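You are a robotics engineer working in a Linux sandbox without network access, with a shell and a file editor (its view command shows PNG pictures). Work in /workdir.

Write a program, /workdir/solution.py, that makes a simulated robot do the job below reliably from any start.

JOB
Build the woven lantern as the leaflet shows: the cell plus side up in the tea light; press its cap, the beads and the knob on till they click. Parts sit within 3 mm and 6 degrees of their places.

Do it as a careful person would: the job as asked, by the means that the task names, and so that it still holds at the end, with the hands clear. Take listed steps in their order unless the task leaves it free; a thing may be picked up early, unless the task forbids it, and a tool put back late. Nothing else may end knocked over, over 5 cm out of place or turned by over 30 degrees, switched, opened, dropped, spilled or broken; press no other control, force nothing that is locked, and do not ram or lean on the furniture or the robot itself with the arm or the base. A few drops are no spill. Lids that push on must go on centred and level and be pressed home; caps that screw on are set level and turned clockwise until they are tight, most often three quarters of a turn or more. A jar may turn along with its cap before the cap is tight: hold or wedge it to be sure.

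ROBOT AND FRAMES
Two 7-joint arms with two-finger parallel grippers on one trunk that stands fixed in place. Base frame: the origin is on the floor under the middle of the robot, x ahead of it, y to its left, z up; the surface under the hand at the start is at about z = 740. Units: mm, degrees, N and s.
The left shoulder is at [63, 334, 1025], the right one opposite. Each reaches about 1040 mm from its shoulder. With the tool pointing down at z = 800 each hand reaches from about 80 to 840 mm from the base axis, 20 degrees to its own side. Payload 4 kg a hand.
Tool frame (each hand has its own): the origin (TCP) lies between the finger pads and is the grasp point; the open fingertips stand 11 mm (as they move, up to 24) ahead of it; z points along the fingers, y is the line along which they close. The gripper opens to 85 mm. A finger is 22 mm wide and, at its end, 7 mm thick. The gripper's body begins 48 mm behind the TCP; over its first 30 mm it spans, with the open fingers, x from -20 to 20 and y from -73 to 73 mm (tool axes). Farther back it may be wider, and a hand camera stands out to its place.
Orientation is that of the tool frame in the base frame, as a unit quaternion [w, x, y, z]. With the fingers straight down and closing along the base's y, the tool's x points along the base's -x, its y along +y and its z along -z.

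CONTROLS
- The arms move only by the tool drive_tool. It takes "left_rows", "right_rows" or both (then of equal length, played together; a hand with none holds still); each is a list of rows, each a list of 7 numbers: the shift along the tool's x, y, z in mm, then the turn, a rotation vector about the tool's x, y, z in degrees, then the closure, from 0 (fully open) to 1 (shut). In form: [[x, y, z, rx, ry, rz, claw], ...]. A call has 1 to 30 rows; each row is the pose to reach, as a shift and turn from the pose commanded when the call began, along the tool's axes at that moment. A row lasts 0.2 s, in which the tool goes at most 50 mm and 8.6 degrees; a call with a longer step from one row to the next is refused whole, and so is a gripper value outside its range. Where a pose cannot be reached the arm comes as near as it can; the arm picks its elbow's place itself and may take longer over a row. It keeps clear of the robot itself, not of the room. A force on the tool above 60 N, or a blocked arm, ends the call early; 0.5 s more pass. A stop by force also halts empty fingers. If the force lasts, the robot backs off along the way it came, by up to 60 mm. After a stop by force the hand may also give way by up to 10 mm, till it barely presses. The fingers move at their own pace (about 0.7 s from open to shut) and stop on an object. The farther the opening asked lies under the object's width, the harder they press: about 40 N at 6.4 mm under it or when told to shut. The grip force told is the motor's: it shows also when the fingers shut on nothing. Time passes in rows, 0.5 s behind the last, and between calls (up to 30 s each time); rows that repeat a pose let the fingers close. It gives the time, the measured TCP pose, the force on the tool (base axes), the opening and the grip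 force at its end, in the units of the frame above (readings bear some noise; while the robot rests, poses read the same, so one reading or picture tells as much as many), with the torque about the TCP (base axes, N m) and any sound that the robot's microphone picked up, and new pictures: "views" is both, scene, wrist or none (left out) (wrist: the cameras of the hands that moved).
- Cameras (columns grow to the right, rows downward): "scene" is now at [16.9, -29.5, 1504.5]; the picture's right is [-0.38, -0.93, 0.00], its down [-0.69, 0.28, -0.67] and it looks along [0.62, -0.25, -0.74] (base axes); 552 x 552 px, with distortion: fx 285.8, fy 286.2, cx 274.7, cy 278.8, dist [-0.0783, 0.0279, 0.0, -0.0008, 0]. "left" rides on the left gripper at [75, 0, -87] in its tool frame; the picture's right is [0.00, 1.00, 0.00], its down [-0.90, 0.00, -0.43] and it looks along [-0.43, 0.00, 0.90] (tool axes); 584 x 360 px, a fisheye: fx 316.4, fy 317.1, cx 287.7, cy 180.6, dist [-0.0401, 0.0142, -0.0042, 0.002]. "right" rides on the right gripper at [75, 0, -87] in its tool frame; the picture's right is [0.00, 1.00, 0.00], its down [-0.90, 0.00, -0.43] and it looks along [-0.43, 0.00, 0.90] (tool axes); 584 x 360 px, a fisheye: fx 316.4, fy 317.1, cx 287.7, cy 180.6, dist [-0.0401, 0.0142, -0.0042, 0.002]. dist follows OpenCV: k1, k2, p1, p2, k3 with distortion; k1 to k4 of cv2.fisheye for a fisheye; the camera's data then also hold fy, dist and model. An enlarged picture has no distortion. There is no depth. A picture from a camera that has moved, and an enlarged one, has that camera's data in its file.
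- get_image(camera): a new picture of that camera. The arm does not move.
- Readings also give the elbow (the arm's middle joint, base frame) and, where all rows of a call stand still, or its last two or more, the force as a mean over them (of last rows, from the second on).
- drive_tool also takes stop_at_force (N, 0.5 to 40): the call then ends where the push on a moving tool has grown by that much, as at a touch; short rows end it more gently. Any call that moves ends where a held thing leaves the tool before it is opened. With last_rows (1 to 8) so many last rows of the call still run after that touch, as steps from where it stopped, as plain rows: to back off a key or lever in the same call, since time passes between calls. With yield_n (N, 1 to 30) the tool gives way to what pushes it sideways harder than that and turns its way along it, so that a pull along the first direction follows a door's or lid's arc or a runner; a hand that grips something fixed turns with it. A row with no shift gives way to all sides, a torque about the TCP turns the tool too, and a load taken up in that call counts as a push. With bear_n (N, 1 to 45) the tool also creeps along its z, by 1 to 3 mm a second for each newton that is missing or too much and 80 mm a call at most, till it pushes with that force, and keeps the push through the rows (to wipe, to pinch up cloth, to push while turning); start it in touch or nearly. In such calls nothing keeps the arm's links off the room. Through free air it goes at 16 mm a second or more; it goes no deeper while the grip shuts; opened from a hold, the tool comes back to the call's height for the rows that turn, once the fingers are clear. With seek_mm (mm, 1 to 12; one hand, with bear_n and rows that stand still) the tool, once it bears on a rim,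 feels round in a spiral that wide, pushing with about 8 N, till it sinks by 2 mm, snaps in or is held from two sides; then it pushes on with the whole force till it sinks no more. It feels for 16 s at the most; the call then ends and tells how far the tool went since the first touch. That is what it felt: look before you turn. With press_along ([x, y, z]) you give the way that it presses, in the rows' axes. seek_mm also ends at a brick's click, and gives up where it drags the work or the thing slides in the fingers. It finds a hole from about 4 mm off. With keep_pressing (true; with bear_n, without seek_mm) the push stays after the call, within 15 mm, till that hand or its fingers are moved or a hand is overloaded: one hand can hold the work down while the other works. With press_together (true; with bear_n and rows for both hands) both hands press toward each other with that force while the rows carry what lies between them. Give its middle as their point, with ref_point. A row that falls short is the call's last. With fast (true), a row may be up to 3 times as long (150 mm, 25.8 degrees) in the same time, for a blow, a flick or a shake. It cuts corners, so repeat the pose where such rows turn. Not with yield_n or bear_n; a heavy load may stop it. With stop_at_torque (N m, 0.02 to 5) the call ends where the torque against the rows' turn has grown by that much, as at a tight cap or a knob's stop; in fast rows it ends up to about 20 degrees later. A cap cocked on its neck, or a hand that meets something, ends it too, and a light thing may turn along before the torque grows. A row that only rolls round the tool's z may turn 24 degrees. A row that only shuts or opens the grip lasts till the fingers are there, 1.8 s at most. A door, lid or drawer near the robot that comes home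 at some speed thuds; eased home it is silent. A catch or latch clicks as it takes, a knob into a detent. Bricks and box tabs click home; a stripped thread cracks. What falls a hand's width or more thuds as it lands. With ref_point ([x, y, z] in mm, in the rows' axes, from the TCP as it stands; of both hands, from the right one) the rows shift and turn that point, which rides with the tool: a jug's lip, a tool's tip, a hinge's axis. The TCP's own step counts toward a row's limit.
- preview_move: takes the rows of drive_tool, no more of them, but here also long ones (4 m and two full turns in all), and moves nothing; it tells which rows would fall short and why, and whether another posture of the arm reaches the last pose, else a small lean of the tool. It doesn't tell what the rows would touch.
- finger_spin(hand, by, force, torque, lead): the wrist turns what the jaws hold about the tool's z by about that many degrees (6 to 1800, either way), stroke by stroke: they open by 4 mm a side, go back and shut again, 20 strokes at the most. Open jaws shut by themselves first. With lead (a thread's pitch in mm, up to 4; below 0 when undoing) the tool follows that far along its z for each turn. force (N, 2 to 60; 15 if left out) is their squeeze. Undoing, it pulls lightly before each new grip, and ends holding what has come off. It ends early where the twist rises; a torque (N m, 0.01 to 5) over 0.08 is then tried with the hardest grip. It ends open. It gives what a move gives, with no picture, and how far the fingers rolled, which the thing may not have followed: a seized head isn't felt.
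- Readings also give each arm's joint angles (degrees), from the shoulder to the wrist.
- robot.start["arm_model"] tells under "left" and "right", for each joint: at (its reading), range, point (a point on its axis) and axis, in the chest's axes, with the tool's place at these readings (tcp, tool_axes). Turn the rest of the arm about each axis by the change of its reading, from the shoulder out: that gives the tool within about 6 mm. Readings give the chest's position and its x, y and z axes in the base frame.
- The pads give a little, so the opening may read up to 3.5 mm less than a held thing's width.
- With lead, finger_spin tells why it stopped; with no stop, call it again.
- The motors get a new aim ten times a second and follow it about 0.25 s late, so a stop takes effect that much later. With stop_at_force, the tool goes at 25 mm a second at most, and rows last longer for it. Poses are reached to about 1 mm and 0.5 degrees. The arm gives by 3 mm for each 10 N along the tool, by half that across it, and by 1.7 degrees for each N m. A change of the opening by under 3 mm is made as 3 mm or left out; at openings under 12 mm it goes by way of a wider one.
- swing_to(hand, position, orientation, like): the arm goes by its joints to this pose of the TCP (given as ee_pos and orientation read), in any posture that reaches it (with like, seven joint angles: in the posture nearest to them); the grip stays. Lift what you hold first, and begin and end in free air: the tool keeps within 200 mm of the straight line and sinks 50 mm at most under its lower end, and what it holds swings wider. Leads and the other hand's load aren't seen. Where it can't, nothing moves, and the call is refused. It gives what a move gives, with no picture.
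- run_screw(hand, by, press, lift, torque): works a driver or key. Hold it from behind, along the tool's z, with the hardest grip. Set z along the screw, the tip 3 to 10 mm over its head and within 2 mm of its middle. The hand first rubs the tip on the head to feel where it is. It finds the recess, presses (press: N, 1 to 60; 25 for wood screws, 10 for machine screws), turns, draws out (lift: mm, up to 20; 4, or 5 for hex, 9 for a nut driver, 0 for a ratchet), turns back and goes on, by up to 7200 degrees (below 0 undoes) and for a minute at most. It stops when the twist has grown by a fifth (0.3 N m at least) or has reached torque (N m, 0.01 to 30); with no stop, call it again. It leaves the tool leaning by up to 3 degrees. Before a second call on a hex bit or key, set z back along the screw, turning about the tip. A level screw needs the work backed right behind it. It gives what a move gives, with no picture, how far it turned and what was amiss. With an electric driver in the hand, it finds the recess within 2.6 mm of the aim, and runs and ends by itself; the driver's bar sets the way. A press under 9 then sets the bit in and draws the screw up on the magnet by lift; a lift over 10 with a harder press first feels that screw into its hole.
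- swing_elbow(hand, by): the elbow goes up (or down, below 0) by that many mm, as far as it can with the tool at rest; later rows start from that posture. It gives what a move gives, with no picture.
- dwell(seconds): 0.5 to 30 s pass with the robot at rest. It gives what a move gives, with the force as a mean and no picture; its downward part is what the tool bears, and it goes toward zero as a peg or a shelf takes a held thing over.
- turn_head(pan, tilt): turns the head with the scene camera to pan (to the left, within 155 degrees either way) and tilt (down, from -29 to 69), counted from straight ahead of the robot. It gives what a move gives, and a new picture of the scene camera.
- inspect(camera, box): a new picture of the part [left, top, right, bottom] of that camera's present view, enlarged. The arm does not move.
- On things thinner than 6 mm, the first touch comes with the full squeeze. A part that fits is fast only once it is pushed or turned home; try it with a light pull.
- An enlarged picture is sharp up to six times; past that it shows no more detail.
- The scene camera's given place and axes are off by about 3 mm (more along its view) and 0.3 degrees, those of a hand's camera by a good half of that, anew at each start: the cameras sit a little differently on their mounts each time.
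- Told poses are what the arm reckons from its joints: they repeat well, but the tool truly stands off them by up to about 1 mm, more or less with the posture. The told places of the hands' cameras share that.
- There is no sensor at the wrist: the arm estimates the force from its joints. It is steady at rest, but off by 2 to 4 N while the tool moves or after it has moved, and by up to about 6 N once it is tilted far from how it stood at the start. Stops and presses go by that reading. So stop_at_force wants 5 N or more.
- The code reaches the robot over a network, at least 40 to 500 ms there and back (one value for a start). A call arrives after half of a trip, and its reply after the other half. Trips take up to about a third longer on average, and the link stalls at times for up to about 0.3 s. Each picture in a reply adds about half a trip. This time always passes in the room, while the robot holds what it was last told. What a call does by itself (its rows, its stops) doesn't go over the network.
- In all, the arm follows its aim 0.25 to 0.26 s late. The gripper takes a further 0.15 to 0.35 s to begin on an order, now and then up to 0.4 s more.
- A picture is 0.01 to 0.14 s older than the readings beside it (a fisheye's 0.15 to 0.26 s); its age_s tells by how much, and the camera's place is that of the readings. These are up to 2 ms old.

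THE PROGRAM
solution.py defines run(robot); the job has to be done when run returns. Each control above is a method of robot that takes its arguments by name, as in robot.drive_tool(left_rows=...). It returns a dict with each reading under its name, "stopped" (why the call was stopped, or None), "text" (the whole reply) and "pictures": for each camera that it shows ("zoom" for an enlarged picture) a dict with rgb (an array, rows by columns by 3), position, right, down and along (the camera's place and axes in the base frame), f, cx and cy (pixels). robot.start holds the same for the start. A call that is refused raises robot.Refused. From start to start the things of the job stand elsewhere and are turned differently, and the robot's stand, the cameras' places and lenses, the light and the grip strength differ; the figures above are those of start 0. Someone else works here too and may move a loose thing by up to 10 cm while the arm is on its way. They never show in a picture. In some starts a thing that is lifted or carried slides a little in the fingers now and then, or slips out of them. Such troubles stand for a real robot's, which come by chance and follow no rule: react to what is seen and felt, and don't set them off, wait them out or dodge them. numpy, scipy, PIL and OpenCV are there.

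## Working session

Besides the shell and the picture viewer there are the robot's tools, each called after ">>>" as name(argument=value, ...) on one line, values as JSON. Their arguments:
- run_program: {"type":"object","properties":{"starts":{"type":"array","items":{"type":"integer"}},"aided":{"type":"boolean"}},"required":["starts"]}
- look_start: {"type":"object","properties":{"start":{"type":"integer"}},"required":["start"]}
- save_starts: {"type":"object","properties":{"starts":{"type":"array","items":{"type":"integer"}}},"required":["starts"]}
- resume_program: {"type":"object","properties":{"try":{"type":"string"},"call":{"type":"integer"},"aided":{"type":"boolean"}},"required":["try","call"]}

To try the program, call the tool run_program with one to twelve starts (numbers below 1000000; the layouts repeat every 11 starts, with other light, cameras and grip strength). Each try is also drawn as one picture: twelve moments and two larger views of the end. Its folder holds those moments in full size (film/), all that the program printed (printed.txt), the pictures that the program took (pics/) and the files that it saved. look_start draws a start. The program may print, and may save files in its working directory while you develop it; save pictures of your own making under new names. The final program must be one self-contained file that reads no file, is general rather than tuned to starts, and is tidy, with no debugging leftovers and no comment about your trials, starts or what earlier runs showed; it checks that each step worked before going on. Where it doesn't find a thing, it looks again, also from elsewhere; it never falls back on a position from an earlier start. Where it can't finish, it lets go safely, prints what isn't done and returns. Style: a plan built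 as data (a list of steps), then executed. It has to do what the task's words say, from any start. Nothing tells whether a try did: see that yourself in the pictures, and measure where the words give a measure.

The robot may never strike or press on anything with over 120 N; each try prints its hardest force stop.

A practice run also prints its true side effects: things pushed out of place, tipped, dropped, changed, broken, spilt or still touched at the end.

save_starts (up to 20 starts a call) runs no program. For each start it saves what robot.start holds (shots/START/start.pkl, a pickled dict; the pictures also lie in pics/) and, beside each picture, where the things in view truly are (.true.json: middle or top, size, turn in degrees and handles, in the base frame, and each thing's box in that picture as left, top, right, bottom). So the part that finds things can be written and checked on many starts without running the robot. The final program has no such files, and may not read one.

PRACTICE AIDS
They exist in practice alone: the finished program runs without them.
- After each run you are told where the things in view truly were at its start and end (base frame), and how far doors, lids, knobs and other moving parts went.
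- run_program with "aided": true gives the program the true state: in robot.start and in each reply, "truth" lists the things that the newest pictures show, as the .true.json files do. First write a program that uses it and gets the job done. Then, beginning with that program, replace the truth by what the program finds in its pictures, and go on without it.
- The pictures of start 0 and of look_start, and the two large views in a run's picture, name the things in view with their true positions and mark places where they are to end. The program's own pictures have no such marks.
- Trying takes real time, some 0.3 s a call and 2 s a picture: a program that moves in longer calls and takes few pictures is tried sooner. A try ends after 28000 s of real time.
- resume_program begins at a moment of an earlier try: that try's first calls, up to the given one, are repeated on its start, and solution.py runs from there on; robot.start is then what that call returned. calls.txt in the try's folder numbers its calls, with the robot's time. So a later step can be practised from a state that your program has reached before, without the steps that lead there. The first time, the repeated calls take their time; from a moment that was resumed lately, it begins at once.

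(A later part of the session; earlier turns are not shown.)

```bash
cd /workdir; cat src/30_vision.py src/60_kinds.py src/62_strays.py
```

```text
# ---------------------------------------------------------------- pictures and fitting

class View:
    """A picture with its camera. mount corrects the camera's told pose; fingers are shapes that block its view."""

    def __init__(self, picture, mount=np.eye(4), fingers=()):
        self.fingers = list(fingers)
        self.rgb = np.ascontiguousarray(picture["rgb"], np.uint8)
        self.told = pose(picture["position"])
        axes = np.column_stack([picture["right"], picture["down"], picture["along"]])
        self.told[:3, :3] = Rotation.from_matrix(axes).as_matrix()
        self.camera = self.told @ mount
        self.focal = np.array([picture["f"], picture.get("fy") or picture["f"]])
        self.centre = np.array([picture["cx"], picture["cy"]])
        self.model, self.dist = picture.get("model"), picture.get("dist")
        self._slopes = {}

    @property
    def eye(self):
        return self.camera[:3, 3]

    def project(self, points):
        local = (np.asarray(points, float) - self.eye) @ self.camera[:3, :3]
        flat = local[..., :2] / np.maximum(local[..., 2:], 1e-3)
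        if self.model:
            r, k = np.maximum(norm(flat)[..., None], 1e-9), self.dist
            if self.model == "fisheye":
                t = np.arctan(r)
                flat = flat * t * (1 + k[0] * t ** 2 + k[1] * t ** 4 + k[2] * t ** 6 + k[3] * t ** 8) / r
            else:
                flat = flat * (1 + k[0] * r ** 2 + k[1] * r ** 4)
        return flat * self.focal + self.centre

    def contains(self, pixels, border=3):
        size = np.array(self.rgb.shape[1::-1])
        return ((pixels >= border) & (pixels <= size - 1 - border)).all(axis=-1)

    def slopes(self, blur):
        """The gradients of the three colours along columns and rows, scaled so that a step gives its height."""
        if blur not in self._slopes:
            tones = cv2.GaussianBlur(self.rgb.astype(np.float32), (0, 0), blur)
            gain = np.sqrt(2 * np.pi * (blur ** 2 + 1)) / 8 * 140 / (40 + tones.mean(axis=2, keepdims=True))
            self._slopes[blur] = [(cv2.Sobel(tones, cv2.CV_32F, *way) * gain).astype(np.float32)
                                  for way in ((1, 0), (0, 1))]
        return self._slopes[blur]

    def normals(self, points, tangents):
        along = unit(self.project(points + 0.1 * tangents) - self.project(points))
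        return np.column_stack([-along[:, 1], along[:, 0]])

    def edge_score(self, pixels, normals, blur):
        """How much the picture looks like an edge with these normals at these pixels, from 0 to 1."""
        gx, gy = (sample(g, pixels) for g in self.slopes(blur))
        nx, ny = normals[:, :1].astype(np.float32), normals[:, 1:].astype(np.float32)
        step = (norm(gx * nx + gy * ny) - 1.5 * norm(gy * nx - gx * ny)).clip(0)
        return step / (step + 30)

    def match(self, points, tangents, reach):
        """For each model edge point, the nearest clear edge along its normal: pixels, normals, weights."""
        pixels, normals = self.project(points), self.normals(points, tangents)
        along = np.column_stack([normals[:, 1], -normals[:, 0]])
        offsets = np.arange(-reach - 1, reach + 1.1, 0.5)
        profile = 0
        for aside in (-2, 0, 2):
            where = (pixels + aside * along)[:, None] + offsets[:, None] * normals[:, None]
            gx, gy = (sample(g, where, cv2.INTER_CUBIC) for g in self.slopes(1.0))
            profile = profile + (gx * normals[:, None, :1] + gy * normals[:, None, 1:]) / 3
        step = norm(profile)
        before, here, after = step[:, :-4], step[:, 2:-2], step[:, 4:]
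        peak = (here >= step[:, 1:-3]) & (here > step[:, 3:-1]) & (here > 10)
        merit = peak * here / (here + 40) * np.exp(-0.5 * (offsets[2:-2] / (0.7 * reach)) ** 2)
        index = np.arange(len(points)), merit.argmax(axis=1)
        a, b, c = before[index], here[index], after[index]
        found = offsets[2:-2][index[1]] + np.clip(0.5 * (c - a) / np.maximum(2 * b - a - c, 1e-6), -0.5, 0.5)
        return pixels + found[:, None] * normals, normals, (merit[index] > 0) * b / (b + 40)


def sample(image, pixels, method=cv2.INTER_LINEAR):
    pixels = np.clip(pixels, -1e4, 1e4).astype(np.float32)
    return cv2.remap(image, pixels[..., 0], pixels[..., 1], method)


def visible_edges(shape, T, view, others=()):
    """The edge points and directions of a shape at T, in its own frame, that nothing hides in this view."""
    eye = apply(inv(T), view.eye)
    points, tangents = shape.edges(eye)
    world = apply(T, points)
    shown = view.contains(view.project(world)) & ~shape.hides(points, eye, -0.15)
    shown &= norm(np.cross(tangents, unit(eye - points))) > 0.12
    shown &= ~Assembly([*others, *view.fingers]).hides(world, view.eye, 0.3)
    return points[shown], tangents[shown]


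def moved(T, change):
    return T @ pose(change[:3], change[3:])


def search_pose(shape, posed, spread, views, others):
    """The change of the guessed pose, within about twice the spread, that puts most edges on edges."""
    clouds, guess = [], posed(np.zeros(6))
    for view in views:
        points, tangents = visible_edges(shape, guess, view, others)
        thin = slice(None, None, len(points) // 160 + 1)
        points, tangents = points[thin], tangents[thin]
        if len(points):
            pixels = view.project(apply(guess, points))
            rates = np.array([view.project(apply(posed(0.1 * axis), points)) - pixels
                              for axis in np.eye(6)]) / 0.1
            clouds.append((view, pixels, view.normals(apply(guess, points), tangents @ guess[:3, :3].T), rates))
    if not clouds:
        return np.zeros(6)
    gain = np.sqrt(np.mean(np.concatenate([norm(c[3]) ** 2 for c in clouds], axis=1), axis=1)) + 1e-6
    changes = RANDOM.uniform(-2, 2, (4000, 6)) * spread
    changes[:800] *= 0.4
    for blur, keep, copies in ((3.0, 60, 25), (2.0, 30, 30), (1.5, 15, 30), (1.0, 1, 0)):
        score = sum(view.edge_score(pixels + np.tensordot(changes, rates, 1), normals, blur).sum(axis=1)
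                    for view, pixels, normals, rates in clouds)
        score *= 1 - 0.01 * ((changes / np.maximum(spread, 1e-6)) ** 2).sum(axis=1)
        best = changes[np.argsort(-score)[:keep]]
        scatter = RANDOM.normal(size=(keep * copies, 6)) * np.minimum(0.5 * spread, 0.8 * blur / gain)
        changes = np.vstack([best, np.repeat(best, copies, axis=0) + scatter])
    return changes[0]


def misfit(view, points, match):
    """Weighted, softly limited distances in pixels of projected points from their matched edges."""
    pixels, normals, weights = match
    gap = ((view.project(points) - pixels) * normals).sum(axis=1)
    return weights * np.sign(gap) * np.sqrt(np.log1p(gap ** 2))


def agreement(view, points, tangents):
    """Which model edge points have an edge of the picture close by."""
    if not len(points):
        return np.zeros(0, bool)
    pixels, _, weights = view.match(points, tangents, 4)
    slack = np.maximum(1.2, 0.25 * view.focal[0] / norm(points - view.eye))
    return (weights > 0.25) & (norm(pixels - view.project(points)) < slack)


def fit(shape, guess, spread, views, others=(), pivot=None):
    """The pose of a shape near a guess, and the share of its edges that the pictures bear out.

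    spread tells how unsure the guess is along and about the axes of the pivot (if none, the shape's own);
    others are the shapes that may hide it."""
    pivot = guess if pivot is None else pivot
    from_pivot = inv(pivot) @ guess

    def posed(values):
        return moved(pivot, values) @ from_pivot

    spread = np.array(spread, float)
    free = spread > 0
    change = search_pose(shape, posed, spread, views, others)
    for reach in (6, 4, 3):
        T = posed(change)
        edges = [(view, *visible_edges(shape, T, view, others)) for view in views]
        edges = [edge for edge in edges if len(edge[1])]
        if sum(len(points) for _, points, _ in edges) < 12:
            return guess, 0.0
        matches = [view.match(apply(T, points), tangents @ T[:3, :3].T, reach) for view, points, tangents in edges]

        def residuals(values):
            change[free] = values
            U = posed(change)
            return np.concatenate([values / spread[free]] + [
                0.5 * misfit(view, apply(U, points), match) for (view, points, _), match in zip(edges, matches)])

        change[free] = least_squares(residuals, change[free], x_scale=spread[free], max_nfev=15).x
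    T = posed(change)
    borne = [agreement(view, apply(T, points), tangents @ T[:3, :3].T) for view, points, tangents in edges]
    return T, float(np.concatenate(borne).mean())



# ---------------------------------------------------------------- the kinds of parts, and the plan

@dataclass(frozen=True, eq=False)
class Kind:
    """How a kind of part is handled. Lengths are in the part's own frame."""
    name: str
    shape: Shape
    width: float            # between the pads
    grips: tuple            # where the pads may meet it: point, line of closing, awkwardness
    depth: float            # how far the fingertips reach past that point
    entry: float            # from its first touch to its seat
    play: tuple = (1.0, 1.0)    # how far off along x and y it still goes in
    period: float = 0.0     # the turn after which it looks the same; 0 if it is round
    feet: tuple = ((0, 0, 0),)  # the points that have to meet their places
    drop: float = 0.0       # how far above its seat the fingers have to stop
    guided: float = 2.2     # how much higher than that it may be let go
    lift: float = 8.0       # straight up, to get it free
    crown: tuple = ()       # the points where it may be pressed down
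    push: float = 11.0      # how hard, unless it clicks
    clicks: bool = False
    reversible: bool = False    # whether it is the same upside down

    @property
    def is_ball(self):
        return bool(self.shape.balls)


def round_grips(z):
    return tuple(((0, 0, z), axis, 0) for axis in ring(24)[:12])


X, Y = (1, 0, 0), (0, 1, 0)
TEA_LIGHT = Kind("tea light", body_shape(), 38, round_grips(6), depth=3, entry=7, drop=4, crown=((0, 0, 14),), push=25)
CELL = Kind("cell", cell_shape(), 24.5, round_grips(3.5), depth=2, entry=3.7, drop=2.2, crown=((0, 0, 5),), push=35)
CAP = Kind("cap", cap_shape(), 38.8, round_grips(7), depth=5, entry=5, play=(0.8, 0.8), drop=1.5,
           crown=((0, 0, 11),), clicks=True)
SHADE = Kind("shade", shade_shape(), 56.6, round_grips(56), depth=12, entry=7, play=(0.8, 0.8), reversible=True)
POST = Kind("post", post_shape(), 14, tuple(((0, 0, z), axis, 88 - z) for z in (88, 55, 20) for axis in (X, Y)),
            depth=12, entry=12, period=90, feet=((0, 0, -12),), guided=7, lift=18, crown=((0, 0, 120),))
PANEL = Kind("panel", panel_shape(), 2.4,
             tuple(((x, 0, 91), Y, (x / 10) ** 2 + 10 * (abs(x) > 10)) for x in (0, -10, 10, -22, 22, -33, 33)),
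             depth=9, entry=POST_HEIGHT, play=(0.9, 0.6), period=180, feet=((-42, 0, 0), (42, 0, 0)), guided=70,
             lift=21, crown=((0, 0, 100),), reversible=True)
FRAME = Kind("frame", frame_shape(), 27,
             tuple((44.5 * out + aside * np.cross(UP, out) + 5 * UP, out, abs(aside) / 2)
                   for out in ring(4) for aside in (0, -14, 14)),
             depth=3.5, entry=18, period=90, feet=tuple((POST_SPAN * i, POST_SPAN * j, 0) for i, j in CORNERS),
             guided=9, crown=tuple(44.5 * ring(4) + FRAME_THICK * UP), reversible=True)
BEAD = Kind("bead", bead_shape(1), 18.8, round_grips(8.5), depth=6, entry=10, drop=1.5,
            crown=((0, 0, 17.4),), clicks=True)
ARCH = Kind("arch", arch_shape(), 3, (((0, 0, 44), Y, 0), ((-19, 0, 41), Y, 6), ((19, 0, 41), Y, 6)), depth=9, entry=7,
            play=(1.0, 0.4), period=180, feet=((-44, 0, -7), (44, 0, -7)), lift=21, crown=((-19, 0, 49), (19, 0, 49)))
ARCH_BY_ITS_LEG = replace(ARCH, width=14, depth=3, grips=tuple(
    (44 * out, out, 20) for out in ring(24)[np.ix_((1, 2, 10, 11), (0, 2, 1))]))
KNOB = Kind("knob", bead_shape(1.31), 24.8, round_grips(11), depth=7.5, entry=9, drop=1.5,
            crown=((0, 0, 22.8),), clicks=True)


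@dataclass(eq=False)
class Part:
    kind: Kind
    pose: np.ndarray
    colour: str = ""

    @property
    def thing(self):
        return self.kind.shape, self.pose

    @property
    def corners(self):
        return apply(self.pose, self.kind.shape.corners)

    @property
    def middle(self):
        return apply(self.pose, self.kind.shape.middle)

    @property
    def radius(self):
        return norm(self.corners - self.middle).max()

    @property
    def stands(self):
        return lean_of(self.pose) < 0.1

    def moved_to(self, T):
        return Part(self.kind, T, self.colour)

    def upended(self):
        return self.moved_to(self.pose @ pose(self.kind.shape.corners.max(axis=0) * UP, (0, 180, 0)))

    def serves(self, step):
        return (self.kind, self.colour) == (step.kind, step.colour)


@dataclass(frozen=True)
class Step:
    name: str
    kind: Kind
    place: tuple            # x, y, z and turn, from the middle of the base's top
    on: tuple = ()          # the parts that take it, if the base doesn't
    colour: str = ""


def post_name(i, j):
    return f"{'far' if i > 0 else 'near'} {'left' if j > 0 else 'right'} post"


DECK = POST_HEIGHT + FRAME_THICK
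POST_ORDER = ((1, -1), (-1, -1), (1, 1), (-1, 1))
PLAN = [
    Step("tea light", TEA_LIGHT, (0, 0, 0, 0)),
    Step("cell", CELL, (0, 0, 10.3, 0), ("tea light",)),
    Step("cap", CAP, (0, 0, 9, 0), ("tea light",)),
    Step("shade", SHADE, (0, 0, 0, 0)),
    *[Step(post_name(i, j), POST, (POST_SPAN * i, POST_SPAN * j, 0, 0)) for i, j in POST_ORDER],
    Step("far panel", PANEL, (POST_SPAN, 0, 0, 90), (post_name(1, 1), post_name(1, -1)), "red"),
    Step("right panel", PANEL, (0, -POST_SPAN, 0, 0), (post_name(1, -1), post_name(-1, -1)), "blue"),
    Step("left panel", PANEL, (0, POST_SPAN, 0, 0), (post_name(1, 1), post_name(-1, 1)), "blue"),
    Step("near panel", PANEL, (-POST_SPAN, 0, 0, 90), (post_name(-1, 1), post_name(-1, -1)), "red"),
    Step("frame", FRAME, (0, 0, POST_HEIGHT, 0), tuple(post_name(i, j) for i, j in CORNERS)),
    *[Step("bead on the " + post_name(i, j), BEAD, (POST_SPAN * i, POST_SPAN * j, DECK, 0), ("frame",))
      for i, j in POST_ORDER],
    Step("red arch", ARCH, (0, 0, DECK, 0), ("frame",), "red"),
    Step("blue arch", ARCH, (0, 0, DECK, 90), ("frame",), "blue"),
    Step("knob", KNOB, (0, 0, DECK + ARCH_RADIUS, 0), ("blue arch",)),
]
STEPS = {step.name: step for step in PLAN}

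# ---------------------------------------------------------------- finding a part that has fallen, however it lies

WHITE = ("white", "pale")
MATERIALS = {"tea light": WHITE, "cell": ("grey", *WHITE), "cap": WHITE, "shade": ("straw", *WHITE), "post": ("wood",),
             "frame": ("wood",), "bead": ("gold",), "knob": ("red",)}


def changes(view, earlier):
    """How much each pixel differs from an earlier picture from that place."""
    ahead = apply(view.camera, 400 * UP)
    slide = np.column_stack([np.eye(2), view.project(ahead) - earlier.project(ahead)])
    now, then = (np.log(cv2.GaussianBlur(rgb.astype(np.float32), (0, 0), 0.8) + 25)
                 for rgb in (view.rgb, cv2.warpAffine(earlier.rgb, slide, earlier.rgb.shape[1::-1])))
    then += np.median(now - then, axis=(0, 1))
    gap = np.max([np.maximum(a - cv2.dilate(b, None), cv2.erode(b, None) - a) for a, b in ((now, then), (then, now))],
                 axis=(0, 3))
    return cv2.morphologyEx(cv2.dilate(ramp(gap, 0.05, 0.13), None), cv2.MORPH_CLOSE, np.ones((11, 11)))


def silhouettes(view, things):
    mask = np.zeros(view.rgb.shape[:2], np.float32)
    for shape, T in things:
        for hull in shape.hulls:
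            cv2.fillConvexPoly(mask, cv2.convexHull(view.project(apply(T, hull)).astype(np.int32)), 1)
    return mask


class Evidence:
    """For the room above the table: how well a survey's pictures allow that a part's material is there."""

    CELL = 3.0

    def __init__(self, survey, part, known, table, changed):
        self.origin = np.array([survey.xs[0], survey.ys[0], table - 6])
        size = (np.array([np.ptp(survey.xs), np.ptp(survey.ys), 200]) / self.CELL).astype(int)
        cells = np.indices(size, np.int16).reshape(3, -1).T
        allowed, seen = np.ones(len(cells), np.float32), np.zeros((3, len(cells)), np.float32)
        for view, colours, new in zip(survey.views, survey.colours, changed):
            material = np.max([colours[name] for name in MATERIALS.get(part.kind.name, [part.colour])], axis=0)
            weave = np.ones((13, 13) if part.kind is PANEL else (5, 5))
            material = cv2.morphologyEx(material.astype(np.float32), cv2.MORPH_CLOSE, weave) * survey.unhidden * new
            covered = np.maximum(1 - survey.unhidden, silhouettes(view, known))
            pixels = np.vstack([view.project(self.origin + self.CELL * some) for some in np.array_split(cells, 50)])
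            pixels = tuple(np.clip(pixels[:, ::-1].round(), 0, np.array(covered.shape) - 1).astype(int).T)
            seen = np.sort([*seen, (material * (1 - 0.4 * covered))[pixels]], axis=0)[1:]
            allowed = np.minimum(allowed, np.maximum(material, covered)[pixels])
            cells, seen, allowed = cells[allowed > 0.05], seen[:, allowed > 0.05], allowed[allowed > 0.05]
        likely = allowed * seen.mean(axis=0) * (cells[:, 2] > 1)
        cells, likely = cells[likely > 0.05], likely[likely > 0.05]
        points, length = self.origin + self.CELL * cells, 2 * part.radius + 5
        room = clearance(points, known, length)
        possible = (room > 0) & (np.minimum(room, points[:, 2] - table) < length)
        self.grid = np.zeros(size, np.float32)
        self.grid[tuple(cells.T)] = likely * possible

    def at(self, points, blur):
        return map_coordinates(gaussian_filter(self.grid, blur), np.moveaxis(points - self.origin, -1, 0) / self.CELL, order=1)


def likely_poses(evidence, shape):
    """Poses in which the shape is filled with its material and has none around it, as (score, pose), the best first."""
    cloud = RANDOM.uniform(shape.corners.min(axis=0) - 8, shape.corners.max(axis=0) + 8, (20000, 3))
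    gap, middle = shape.distance(cloud), shape.middle
    probes = np.vstack([cloud[gap < 0][:70], cloud[(gap > 4) & (gap < 8)][:70]]) - middle

    def scores(places, turns, blur):
        points = places[:, None] + probes @ turns.as_matrix().transpose(0, 2, 1)
        inside, around = evidence.at(points, blur).reshape(-1, 2, 70).mean(axis=2).T
        return inside - 0.8 * around - 2 * np.mean(points[:, :70, 2] < evidence.origin[2] + 3, axis=1)

    count, cells = 60000, np.argwhere(evidence.grid >= 0.4 * evidence.grid.max())
    angles = RANDOM.uniform(0, 360, (count, 3))
    angles[::2, :2] = 90 * (angles[::2, :2] // 90)
    turns = Rotation.from_euler("zxz", angles, degrees=True)
    places = evidence.origin + evidence.CELL * RANDOM.choice(cells, count) - turns.apply(RANDOM.choice(probes[:70], count))
    order = np.argsort(-scores(places, turns, 1.0))
    best = order[np.sort(np.unique(places[order] // 12, axis=0, return_index=True)[1])[:120]]
    for step in np.geomspace(6, 0.7, 16):
        parents = np.repeat(best, 50)
        change = step * RANDOM.normal(size=(len(parents), 6)) * (np.arange(len(parents)) % 50 / 50)[:, None]
        places = places[parents] + change[:, :3]
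        turns = Rotation.from_rotvec(change[:, 3:] / probes.std()) * turns[parents]
        merit = scores(places, turns, step / 6)
        best = merit.reshape(-1, 50).argmax(axis=1) + 50 * np.arange(len(best))
    found = []
    for k in best[np.argsort(-merit[best])]:
        if all(norm(places[k] - apply(T, middle)) > np.median(norm(probes)) + 5 for _, T in found):
            found.append((merit[k], pose(places[k], turns[k].as_rotvec(degrees=True)) @ pose(-middle)))
    return found


def turned_about_middle(shape, T, turn):
    return T @ pose(shape.middle, turn) @ pose(-shape.middle)


def how_it_lies(kind, guess, views, others):
    """Try every way up at about this pose; gives the pose that the pictures bear out best, and how well."""
    shape = kind.shape
    if kind.period:
        starts = [turned_about_middle(shape, guess, (0, 180 * (k % 2), 0)) for k in range(36)]
        starts = [turned_about_middle(shape, T, k // 2 * np.array([0, 90 * (kind is PANEL), 25 * (kind is POST)]))
                  for k, T in enumerate(starts)]
        starts = [pose(RANDOM.normal(0, k / 5, 3)) @ turned_about_middle(shape, T, RANDOM.normal(0, k / 4, 3))
                  for k, T in enumerate(starts)]
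        spread = (3, 3, 3, 4, 4, 12 if kind is POST else 4)
    else:
        turns = [(0, 0, 0), (180, 0, 0)] + [lean * axis for lean in (30, 60, 90, 120, 150) for axis in ring(12)]
        starts = [pose(apply(guess, shape.middle), turn) @ pose(-shape.middle) for turn in turns]
        spread = (3, 3, 3, 7, 7, 0)

    def refined(T, share):
        T, quality = fit(shape, T, np.multiply(spread, share), views, others, T @ pose(shape.middle))
        return (quality - 0.35) * sum(len(visible_edges(shape, T, view, others)[0]) for view in views), quality, T

    tries = sorted((refined(T, 1) for T in starts), key=lambda t: -t[0])
    _, quality, T = max(tries[:1] + [refined(T, share) for _, _, T in tries[:3] for share in (1, 0.4)], key=lambda t: t[0])
    return T, quality


def is_credible(part, views, others, table):
    """Whether enough of the part is in sight, and it sinks neither into the table nor into these things."""
    points = np.vstack([part.corners, apply(part.pose, part.kind.shape.points)])
    shown, whole = (sum(len(visible_edges(*part.thing, view, things)[0]) for view in views) for things in (others, ()))
    note('  credible', shown, whole, clearance(points, others).min().round(1), (points[:, 2].min() - table).round(1))  #DEV
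    slots_in = part.kind.name not in LOOKS
    return shown > 0.35 * whole and points[:, 2].min() > table - 4 and (slots_in or clearance(points, others).min() > -4)


def face_of(cell, views):
    """What the cell shows on the side that is taken for its top: "plus", "blank", or None if it is no cell."""
    rings = apply(cell.pose, [radius * ring(48) + 5 * UP for radius in (2.8, 3.3, 3.8, 4.3, 7.5)])
    crosses, dots = [], []
    for view in views:
        tones = 1 + sample(view.rgb, view.project(rings)).mean(axis=2)
        waves = np.abs(np.fft.rfft(tones[:-1].mean(axis=0)))
        crosses.append(waves[4] / waves[0])
        dots.append(abs(tones[:-1].mean() / tones[-1].mean() - 1))
    note('  plus', np.round(crosses, 2).tolist(), np.round(dots, 2).tolist())  #DEV
    return "plus" if np.median(crosses) > 0.08 else "blank" if np.median(dots) < 0.1 else None


def at_rest(part, views, table):
    """The part, with its measured pose set right by what is known of how such a thing can lie; or None."""
    kind = part.kind
    if lean_of(part.pose) > 90 and (kind.reversible or kind is CELL):
        part = part.upended()
    face = face_of(part, views) if kind is CELL else "any"
    if lean_of(part.pose) < (35 if kind.is_ball else 2.5 if kind.period else 5):
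        part = part.moved_to(pose(part.middle - kind.shape.middle, (0, 0, yaw_of(part.pose))))
    if face == "blank":
        part = part.upended()
    gap = part.corners[:, 2].min() - table
    return part.moved_to(shift(z=-gap * (gap < 2.5)) @ part.pose) if face else None
```

```bash
cd /workdir; cat src/65_bench.py src/40_hand.py
```

```text
# ---------------------------------------------------------------- what stands where

class Bench:
    """What is known of the table: its fixtures, the parts in the racks and the lantern so far."""

    def __init__(self, survey, base):
        self.survey, self.first_survey, self.base = survey, survey, base
        self.table = base[2, 3] - BASE_TOP
        self.built, self.stock, self.passed_over = {}, [], []
        self.bounds = self.find_bounds()
        self.fixtures = [(JIG, base), *self.bounds]
        posts, cards = self.find_rack("post rack", POST_RACK), self.find_rack("card rack", CARD_RACK)
        self.stock += [Part(POST, posts @ shift(27 * i, 27 * j, 18)) for i, j in CORNERS]
        for slot in (cards @ shift(y=46 * (k - 2.5)) for k in range(6)):
            if card := survey.card_in(slot):
                kind, height = (PANEL, 5) if card[0] == "panel" else (ARCH, 12)
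                self.stock.append(Part(kind, slot @ shift(z=height), card[1]))

    def find_rack(self, name, shape):
        found = self.survey.find(name, 0.7)
        if not found:
            raise Trouble(f"the {name} is not to be seen")
        T = shift(z=self.table - TABLE) @ found[0][1]
        self.fixtures.append((shape, T))
        return T

    def find_bounds(self):
        """The wall at the table's right end and the leaflet that leans behind the kit."""
        survey, (x, y) = self.survey, self.base[:2, 3]
        bare = survey.layer(0, "table")
        wall = survey.ys[(bare.mean(axis=0) < 0.25) & (survey.ys < y)].max(initial=survey.ys[0])
        foot = survey.xs[(bare[:, np.abs(survey.ys - y) < 150].mean(axis=1) < 0.15)
                         & (survey.xs > x)].min(initial=survey.xs[-1])
        leaflet = [(foot + back, side, z) for side in (-1000, 1000) for back, z in ((0, 0), (400, 0), (180, 400))]
        return [(Shape().box((0, 1200), (wall - 400, wall), (0, 900)), shift(z=self.table)),
                (Shape().solid(leaflet), shift(z=self.table))]

    def lantern(self, but=()):
        return [(BASE, self.base)] + [part.thing for name, part in self.built.items() if name not in but]

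    def landmarks(self):
        """The parts that show best where the lantern is."""
        if "frame" in self.built:
            return [self.built["frame"].thing]
        return [(BASE, self.base)] + [(POST.shape, self.seat(STEPS[name]))
                                      for name, part in self.built.items() if part.kind is POST]

    def obstacles(self, but=None):
        return self.fixtures + self.lantern() + [part.thing for part in self.stock if part is not but]

    def shift_lantern(self, change):
        self.base = change @ self.base
        for part in self.built.values():
            part.pose = change @ part.pose

    def candidates(self, step, near):
        """The parts that may serve this step, the likeliest first."""
        parts = [part for part in self.stock if part.serves(step)]
        parts.sort(key=lambda part: (part.stands, norm(part.pose[:3, 3] - near)))
        if step.kind.name in LOOKS:
            raised = shift(z=self.table - TABLE + (PEDESTAL if step.kind is CELL else 0))
            parts += [Part(step.kind, raised @ T) for _, T in self.survey.find(step.kind.name, 0.68)
                      if clearance(apply(T, [(0, 0, 5)]), self.obstacles())[0] > 3]
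        return [part for part in parts
                if all(kind is not step.kind or norm(part.middle[:2] - spot) > 10 for kind, spot in self.passed_over)]

    def forget(self, part):
        self.stock = [other for other in self.stock if other is not part]

    def unaccounted_for(self, part):
        """How many parts like this one are neither built in nor in the stock."""
        steps = [step for step in PLAN if part.serves(step) and step.name not in self.built]
        return len(steps) - sum(other.serves(steps[0]) for other in self.stock)

    def loose_things(self, but):
        """The larger parts that still lie on the table, apart from this kind."""
        steps = [STEPS[name] for name in ("cell", "cap", "shade", "frame") if name not in self.built]
        return [part.thing for step in steps if step.kind is not but for part in self.candidates(step, 0)[:1]]

    def free_spots(self):
        """Places on the table around the lantern, with how much room they have."""
        room = self.survey.CELL * cv2.distanceTransform((self.survey.heights == 0).astype(np.uint8), cv2.DIST_L2, 5)
        spots = np.vstack([radius * ring(24) for radius in (170, 230, 290)]) + self.base[:3, 3] - BASE_TOP * UP
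        return zip(spots, sample(room, self.survey.cells(spots)[None])[0])

    def clutter(self, but=()):
        """A map of how high unknown and loose things stand, apart from these."""
        known = np.zeros_like(self.survey.heights)
        for shape, T in [*self.fixtures, *but]:
            outline = self.survey.cells(apply(T, shape.corners)).round().astype(np.int32)
            cv2.fillConvexPoly(known, cv2.convexHull(outline), 1)
        return self.survey.heights * (1 - cv2.dilate(known, np.ones((7, 7))))

    def seat(self, step):
        """Where the part belongs, going by how the parts that take it really stand."""
        meant = self.base @ pose(step.place[:3], (0, 0, step.place[3]))
        takers = [self.built[name] for name in step.on]
        if len(takers) == 1:
            on, height = takers[0].pose, step.place[2] - STEPS[step.on[0]].place[2]
            turn = turned(z=wrap(yaw_of(on) - yaw_of(self.base), 90) * (takers[0].kind is FRAME))
            middle = apply(on, (0, 0, height + step.kind.entry)) - step.kind.entry * UP
            return at(turn @ self.base, middle) @ pose((*step.place[:2], 0), (0, 0, step.place[3]))
        if takers:
            tops = np.array([apply(post.pose, (0, 0, step.place[2] + step.kind.entry)) for post in takers])
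            holes = apply(self.base, POST_SPAN * np.sign(apply(inv(self.base), tops)))
            a, b = ((points - points.mean(axis=0))[:, :2] @ (1, 1j) for points in (holes, tops))
            turn = turned(z=np.degrees(np.angle(np.sum(b * a.conj()))))
            return at(turn @ meant, (*tops.mean(axis=0)[:2], meant[2, 3]))
        return meant


def alike(kind, T):
    """The poses in which the part looks as it does at T."""
    return [T @ turned(z=turn) for turn in np.arange(0, 360, kind.period or 15)]


def nearest_alike(kind, T, wanted):
    return min(alike(kind, T), key=lambda U: norm(turn_of(inv(U) @ wanted)))


# ---------------------------------------------------------------- choosing a hold

def holds(part):
    """Every way to hold the part, as (awkwardness, the part as it is then taken to be, tool pose)."""
    kind, heights, found = part.kind, part.corners[:, 2], []
    for (point, axis, awkwardness), way in product(kind.grips, (1, -1)):
        T, y = pose(apply(part.pose, point)), way * part.pose[:3, :3] @ axis
        if abs(y[2]) > 0.9:
            continue
        z = unit(y[2] * y - UP)
        T[:3, :3] = np.column_stack([np.cross(y, z), y, z])
        T[2, 3] = max(T[2, 3], min(heights.min() + 3.5, heights.max() - 0.5))
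        room = T[2, 3] - heights.min() - 1.4
        for tilt in range(-65, 66, 5):
            sin, cos = abs(np.sin(np.radians(tilt))) + 1e-9, np.cos(np.radians(tilt))
            inset = min(11, room / 2 / sin)
            depth = min(kind.depth, (room - inset * sin) / cos)
            hold = T @ turned(y=tilt) @ shift(np.sign(tilt) * (11 - inset), 0, depth - fingertips(kind.width))
            wanted = 15 if kind is POST else 0
            cost = awkwardness + abs(tilt - wanted) / 3 + 40 * abs(y[2]) + abs(heading(hold) - 175) / 60
            found.append((cost, part, hold))
    return found


def guises(part):
    """What the part can be handled as."""
    if part.kind is ARCH and not part.stands:
        return [part, Part(ARCH_BY_ITS_LEG, part.pose, part.colour)]
    return [part, part.upended()] if part.kind.reversible and not part.stands else [part]


def gripped_point(held):
    """Where the pads meet a part whose pose is given in the tool frame."""
    return min(apply(held.pose, [grip[0] for grip in held.kind.grips]), key=lambda point: norm(point - (0, 0, 15)))


def crowding(hold, opening, things, margin):
    """What it costs that the gripper comes so near these things; infinite if it would touch one."""
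    skin = gripper_skin(opening)
    room = clearance(apply(hold, skin), things) - margin * np.where(skin[:, 2] < -16, 2.5, 1)
    return np.inf if room.min() < 0 else 12 * ramp(room.min(), 8, 0) ** 2


class Clutter:
    """The table and whatever stands on it that has no known shape."""

    def __init__(self, bench, but=()):
        self.bench, heights = bench, bench.clutter(but)
        self.spreads = [(cv2.dilate(heights, cv2.getStructuringElement(cv2.MORPH_ELLIPSE, (n, n))), weight)
                        for n, weight in ((1, 1.0), (5, 0.2), (11, 0.05))]

    def cost(self, hold, opening):
        points = apply(hold, gripper_skin(opening))
        above, cells = points[:, 2] - self.bench.table, self.bench.survey.cells(points)[None]
        if above.min() < 0.5:
            return np.inf
        return sum(weight * np.sum(sample(heights, cells, cv2.INTER_NEAREST)[0] > above)
                   for heights, weight in self.spreads)


def choose_seat(hand, bench, step, held):
    """Of the like-looking ways that the held part can sit, the handiest, as (cost, pose)."""
    kind, best = held.kind, (np.inf, None)
    seats = [(abs(heading(T @ inv(held.pose)) - 175) / 60 + short, short, T)
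             for T in alike(kind, bench.seat(step)) for short in ((0, 40) if kind is PANEL else (0,))]
    for cost, short, seat in sorted(seats, key=lambda option: option[0]):
        hold = shift(z=kind.drop + 1) @ seat @ inv(held.pose)
        cost += max(0, norm(swing_of(hold)) - 25) / 2
        if cost < best[0] and hand.can_take_up(hold) and hand.can_take_up(shift(z=kind.entry + 15) @ hold):
            cost += crowding(shift(z=short) @ hold, kind.width + RELEASE, bench.obstacles(), 0)
            best = min(best, (cost, seat), key=lambda option: option[0])
            if not kind.period and cost < np.inf:
                break
    return best


def choose_hold(hand, bench, seen, later):
    """The hold that keeps clearest of the part's neighbours, as (the part as it is then taken to be, tool pose).

    later tells what its pose in the fingers will cost."""
    obstacles, clutter, best = bench.obstacles(seen), Clutter(bench, [seen.thing]), (np.inf, None, None)
    options = sorted((option for guise in guises(seen) for option in holds(guise)), key=lambda option: option[0])
    for margin, risk in ((2.0, 0), (0.8, 25)):
        for cost, part, hold in options:
            cost, kind, out = cost + risk, part.kind, way_out(hold)
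            if cost > best[0] - 3:
                break
            if not (hand.can_take_up(hold) and hand.can_take_up(pose(kind.lift * out) @ hold)):
                continue
            if not (seen.stands or hand.can_take_up(hand.within_reach(shift(z=150) @ hold))):
                continue
            cost += clutter.cost(hold, kind.width + PLAY)
            for back in (0,) if out[2] > 0.99 else (0, 15, 30):
                if cost < best[0]:
                    cost += crowding(pose(back * out) @ hold, kind.width + PLAY, obstacles, margin)
            if cost < best[0] and crowding(hold, kind.width + 3, [part.thing], 0) < np.inf:
                cost += later(part.moved_to(inv(hold) @ part.pose))
                best = min(best, (cost, part, hold), key=lambda option: option[0])
    if best[1] is not None:  #DEV
        note('  hold', p6(seen.pose), 'yaw %.0f tilt %.0f roll %.0f cost %.1f w %.0f' % (heading(best[2]), *np.degrees(np.arcsin(best[2][2, :2])), best[0], best[1].kind.width), apply(inv(best[1].pose) @ best[2], (0, 0, 15)).round())  #DEV
    return best[1:]


def rest_misfit(held, T):
    """By how many degrees the held part misses lying handy on the table, with the tool turned as at T."""
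    lean = lean_of(T @ held.pose)
    return abs(lean - 90) if held.kind.name not in LOOKS else lean


def rest_cost(held):
    """What it costs to put the part down, as upright as the tool's tilt allows, and to take it anew."""
    if held.kind.width < 5:
        return np.inf
    return 80 + min(rest_misfit(held, tool((0, 0, 0), 180, tilt)) + abs(tilt) / 3 for tilt in range(-45, 61, 5))


def choose_rest(hand, bench, held):
    """The tool pose that puts the held part down in the open, so that it is easy to take again."""
    opening, clutter, options = held.kind.width + RELEASE, Clutter(bench), []
    spots = [(spot, 10 * ramp(room - held.radius, 70, 0) + RANDOM.uniform(0, 4))
             for spot, room in bench.free_spots() if room > held.radius]
    for yaw, tilt in product(range(60, 301, 20), range(-60, 76, 3)):
        T = tool((0, 0, 0), yaw, tilt)
        part = held.moved_to(T @ held.pose)
        middle, bottom = part.middle, part.corners[:, 2].min()
        fall = max(0, bottom + 1 - apply(T, gripper_shape(opening).corners)[:, 2].min())
        cost = rest_misfit(held, T) + abs(tilt) / 10 + abs(yaw - 175) / 60 + fall
        lies = lean_of(part.pose) > 55
        for spot, cramped in spots:
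            homeward = part.pose[:3, 2] @ unit((hand.shoulder - spot) * (1, 1, 0))
            place = spot - (*middle[:2], bottom - fall)
            options.append((cost + 20 * lies * abs(homeward - 0.1) + cramped, at(T, place)))
    best = np.inf, None
    for cost, T in sorted(options, key=lambda option: option[0]):
        if cost > best[0] - 1:
            break
        if hand.can_take_up(T) and hand.can_take_up(shift(z=150) @ T):
            cost += clutter.cost(T, opening)
            if cost < best[0]:
                best = min(best, (cost + crowding(T, opening, bench.obstacles(), 4), T), key=lambda option: option[0])
    if best[1] is not None:  #DEV
        note('  rest', p6(best[1] @ held.pose), 'yaw %.0f tilt %.0f cost %.1f lean %.0f' % (heading(best[1]), np.degrees(np.arcsin(best[1][2, 0])), best[0], lean_of(best[1] @ held.pose)))  #DEV
    return best[1]
# ---------------------------------------------------------------- the hands

WIDEST = 85.0
PLAY, RELEASE = 13.0, 10.0     # how much wider than a part the fingers open, to take it and to let it go
CAMERA_AT = np.array([75.0, 0.0, -87.0])
CAMERA_ALONG = np.array([-0.432, 0.0, 0.902])
WRIST_BEHIND, WRIST_NEAREST = 310.0, 250.0
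UPPER_ARM, FOREARM, ARM_LENGTH = 421.0, 314.0, 724.0


def tool(position, yaw=180.0, tilt=0.0):
    """A tool pose, fingers down. At yaw 180 the camera is on the far side; tilt swings the fingers toward it."""
    return pose(position, (0, 0, yaw)) @ turned(y=180 + tilt)


def swing_of(T):
    """The rotation vector that swings the fingers from straight down to the way they point at T."""
    return unit(np.cross(T[:3, 2], UP)) * (180 - lean_of(T))


def heading(T):
    """The yaw of a tool pose, counted the way that the right wrist can turn."""
    return (yaw_of(pose(turn=-swing_of(T)) @ T) + 200) % 360 - 20


def under_way(A, B, share):
    """A tool pose between two others that asks no more of the wrist than they do."""
    position, swing, yaw = ((1 - share) * a + share * b for a, b in
                            ((A[:3, 3], B[:3, 3]), (swing_of(A), swing_of(B)), (heading(A), heading(B))))
    return pose(position, swing) @ tool((0, 0, 0), yaw)


def looking_at(point, distance, yaw=180.0, tilt=0.0):
    """The tool pose that has this point in the middle of the hand camera's picture."""
    return tool(point, yaw, tilt) @ pose(-CAMERA_AT - distance * CAMERA_ALONG)


def way_out(T):
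    """The steepest way up along the faces of the pads."""
    return unit(UP - T[2, 1] * T[:3, 1])


def fingertips(width):
    """How far the fingertips stand ahead of the TCP at this opening."""
    return float(np.sqrt(57.1 ** 2 - (width / 2 - 5.5) ** 2)) - 32.6


def gripper_solids(width):
    """The corners of the convex pieces of the fingers, the gripper's body with the wrist, and the camera."""
    tip, gap = fingertips(width), width / 2
    boxes = [((-40, 40), (-43, 43), (-330, -100)), ((-20, 20), (-30, 30), (-100, -48)),
             ((60, 100), (-17, 17), (-120, -84)), ((-54, -30), (-17, 17), (-122, -84))]
    links = ((gap + 1, tip - 37), (gap + 29, tip - 44), (gap + 33, tip - 50), (63 + gap / 3, -62), (40, -95), (3, -80))
    solids = []
    for s in (-1, 1):
        boxes += [((-11, 11), (s * gap, s * (gap + 7)), (tip - 38, tip)),
                  ((-8, 8), (s * (gap + 6), s * (gap + 14)), (tip - 40, tip - 6))]
        solids.append([(x, s * y, z) for x in (-19, 19) for y, z in links])
    return [np.array(corners, float) for corners in solids + [list(product(*box)) for box in boxes]]


@lru_cache(maxsize=None)
def gripper_shape(width):
    shape = Shape()
    for corners in gripper_solids(width):
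        shape.solid(corners)
    return shape


@lru_cache(maxsize=None)
def gripper_skin(width):
    """Points on the outside of the gripper and the wrist, in the tool frame."""
    clouds = []
    for corners in gripper_solids(width):
        pitch = 3.0 if corners[:, 2].max() > 0 else 7.0 if corners[:, 2].min() > -200 else 14.0
        for a, b, c in corners[ConvexHull(corners).simplices]:
            u, v = np.meshgrid(*[np.linspace(0, 1, int(norm(end - a) / pitch) + 2) for end in (b, c)])
            u, v = u[u + v < 1.001, None], v[u + v < 1.001, None]
            clouds.append(a + u * (b - a) + v * (c - a))
    return np.unique(np.vstack(clouds).round(1), axis=0)


class Hand:
    """One arm with its gripper and camera, moved by poses in the base frame."""

    def __init__(self, robot, side):
        self.robot, self.side = robot, side
        start = robot.start
        self.shoulder = np.add(start["chest position"], start["arm_model"][side]["point"][1])
        self.mount = np.eye(4)
        self.clicks, self.remaining = 0, []
        self.read(start)
        self.aim = self.pose
        self.opening = min(self.width, WIDEST)
        self.lens = View(start["pictures"][side])
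        self.camera_on_tool = inv(self.pose) @ self.lens.told

    @property
    def thing(self):
        return gripper_shape(self.width), self.pose

    def read(self, reply):
        w, x, y, z = reply[self.side + "_orientation"]
        self.pose = pose(reply[self.side + "_ee_pos"], Rotation.from_quat([x, y, z, w]).as_rotvec(degrees=True))
        self.force = np.array(reply[self.side + "_contact_force"], float)
        self.width = reply[self.side + "_width"]
        self.squeeze = reply[self.side + "_gripper_force"]
        self.joints = np.array(reply[self.side + "_joint angles"], float)
        self.stopped = reply["stopped"] or ("out of reach" if "out of reach" in reply["text"] else None)
        self.clicks += "snap" in str(reply.get("heard"))
        devread(self, reply)  #DEV

    def drive(self, poses, **options):
        """Run one call through these poses."""
        claw = float(np.clip(1 - self.opening / WIDEST, 0, 1))
        steps = [inv(self.aim) @ T for T in poses]
        rows = [[*map(float, step[:3, 3]), *map(float, turn_of(step)), claw] for step in steps]
        self.read(self.robot.drive_tool(**{self.side + "_rows": rows}, **options))
        off = norm(self.pose[:3, 3] - poses[-1][:3, 3]) + norm(turn_of(inv(self.pose) @ poses[-1]))
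        pushed = norm(self.force) > 5
        if self.stopped or "bear_n" in options or (off > 3.5 and not pushed):
            self.aim = self.pose
        else:
            self.aim = poses[-1] if pushed else between(poses[-1], self.pose, 0.4)

    def move(self, *waypoints, step=40.0, **options):
        """Go straight from waypoint to waypoint, by at most step mm a row. False if something stopped it."""
        poses, here = [], self.aim
        for goal in waypoints:
            count = int(np.ceil(max(norm(goal[:3, 3] - here[:3, 3]) / step, norm(turn_of(inv(here) @ goal)) / 8, 1)))
            poses += [between(here, goal, (k + 1) / count) for k in range(count)]
            here = goal
        while poses:
            rows, poses = poses[:29], poses[29:]
            self.drive(rows + rows[-1:], **options)
            gaps = [norm(T[:3, 3] - self.aim[:3, 3]) + norm(turn_of(inv(T) @ self.aim)) for T in rows]
            if self.stopped or (poses and gaps[-1] > 4):
                self.remaining = rows[int(np.argmin(gaps)):] + poses
                return False
            if poses:
                self.aim = rows[-1]
        return True

    def settle(self, goal, points=((0, 0, 20),), within=(0.6, 0.6, 0.7), axes=np.eye(3)):
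        """Approach the goal anew, which beats the arm's dead band, until these points of the tool frame are there."""
        for _ in range(5):
            off = (apply(self.pose, points) - apply(goal, points)) @ axes
            if self.stopped or (np.abs(off) < within).all():
                return
            self.drive([shift(0, 1.5, 3) @ goal] * 2 + [goal] * 2)
        note('   unsettled', off.round(2).tolist())  #DEV

    def swing_to(self, goal, **options):
        """Go by the joints, where a straight way fails. It needs much free room."""
        x, y, z, w = map(float, Rotation.from_matrix(goal[:3, :3]).as_quat())
        try:
            self.read(self.robot.swing_to(hand=self.side, position=goal[:3, 3].tolist(), orientation=[w, x, y, z],
                                          **options))
        except self.robot.Refused as refusal:
            raise Trouble(f"the {self.side} arm is stuck") from refusal
        self.aim = self.pose

    def raise_elbow(self):
        if abs(self.joints[2]) > 30:
            self.read(self.robot.swing_elbow(hand=self.side, by=200))
            self.aim, self.stopped = self.pose, None
            note('   elbow', self.joints)  #DEV

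    def spare_reach(self, T):
        return ARM_LENGTH - norm(apply(T, (0, 0, -WRIST_BEHIND)) - self.shoulder)

    def posture(self, T):
        """The right arm's joint angles at this pose, with its elbow up."""
        span = apply(T, (0, 0, -WRIST_BEHIND)) - self.shoulder
        length = np.clip(norm(span), WRIST_NEAREST, ARM_LENGTH)
        pan, lean, rise, bend = np.degrees([
            np.arctan2(span[1], span[0]), np.arccos(unit(span)[2]),
            np.arccos((UPPER_ARM ** 2 + length ** 2 - FOREARM ** 2) / (2 * UPPER_ARM * length)),
            np.arccos((length ** 2 - UPPER_ARM ** 2 - FOREARM ** 2) / (2 * UPPER_ARM * FOREARM))])
        W = turned(y=rise - lean - bend) @ turned(z=-pan) @ T
        twist, roll = -np.degrees([np.arctan2(W[1, 2], W[0, 2]), np.arctan2(-W[2, 1], W[2, 0])])
        level = heading(T) - 180 - pan
        return np.array([pan, lean - rise, 0, bend, twist, lean_of(W), level + wrap(roll - level)])

    def can_take_up(self, T):
        """Whether the arm gets to this pose with its wrist clear of the trunk and no joint near its end."""
        wrist = apply(T, (0, 0, -WRIST_BEHIND))
        if self.spare_reach(T) < 0 or norm((wrist - self.shoulder)[:2]) < WRIST_NEAREST or norm(wrist[:2]) < 340:
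            return False
        twist, pitch, roll = self.posture(T)[4:]
        return wrist[1] < 60 and abs(twist) < 115 and 15 < pitch < 110 and abs(roll) < 150 and 10 < heading(T) < 330

    def within_reach(self, T):
        """T, shifted at the same height if it lies too far from the shoulder or too close to it."""
        outward = (apply(T, (0, 0, -WRIST_BEHIND)) - self.shoulder) * (1, 1, 0)
        T = pose(max(0, WRIST_NEAREST + 1 - norm(outward)) * unit(outward)) @ T
        for _ in range(int(norm(outward) / 2)):
            if self.spare_reach(T) >= 0:
                break
            T = pose(-2 * unit(outward)) @ T
        return T

    def grip(self, opening):
        self.opening = opening
        self.drive([self.aim] * 3)
        if self.stopped:
            self.drive([self.aim] * 3)

    def grip_gently(self, width):
        """Grip a frail thing no harder than it takes. The fingers heed only large changes, so they start afresh."""
        self.grip(width - 3)
        for under in (4, 5):
            if self.squeeze < 4:
                self.grip(width + PLAY)
                self.grip(width - under)

    def grips(self, width):
        """Whether the fingers press on something that may be this wide."""
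        return self.width > width / 2 and self.squeeze > 1.5

    def picture(self):
        return View(self.robot.get_image(camera=self.side)["pictures"][self.side], self.mount)

    def enlarged(self, points, margin=10.0):
        """An enlarged picture that shows these points and margin mm around them."""
        self.lens.camera = self.pose @ self.camera_on_tool @ self.mount
        points = np.atleast_2d(points)
        size = np.array(self.lens.rgb.shape[1::-1])
        pixels = np.clip(self.lens.project(points), 0, size)
        low, high = pixels.min(axis=0), pixels.max(axis=0)
        half = max(48, (high - low).max() / 2 + margin * self.lens.focal[0] / norm(points - self.lens.eye).min())
        middle = np.clip((low + high) / 2, np.minimum(half, size / 2), size - np.minimum(half, size / 2))
        box = np.concatenate([np.maximum(middle - half, 0), np.minimum(middle + half, size)])
        reply = self.robot.inspect(camera=self.side, box=[int(round(v)) for v in box])
        return View(reply["pictures"]["zoom"], self.mount, [self.thing])
```

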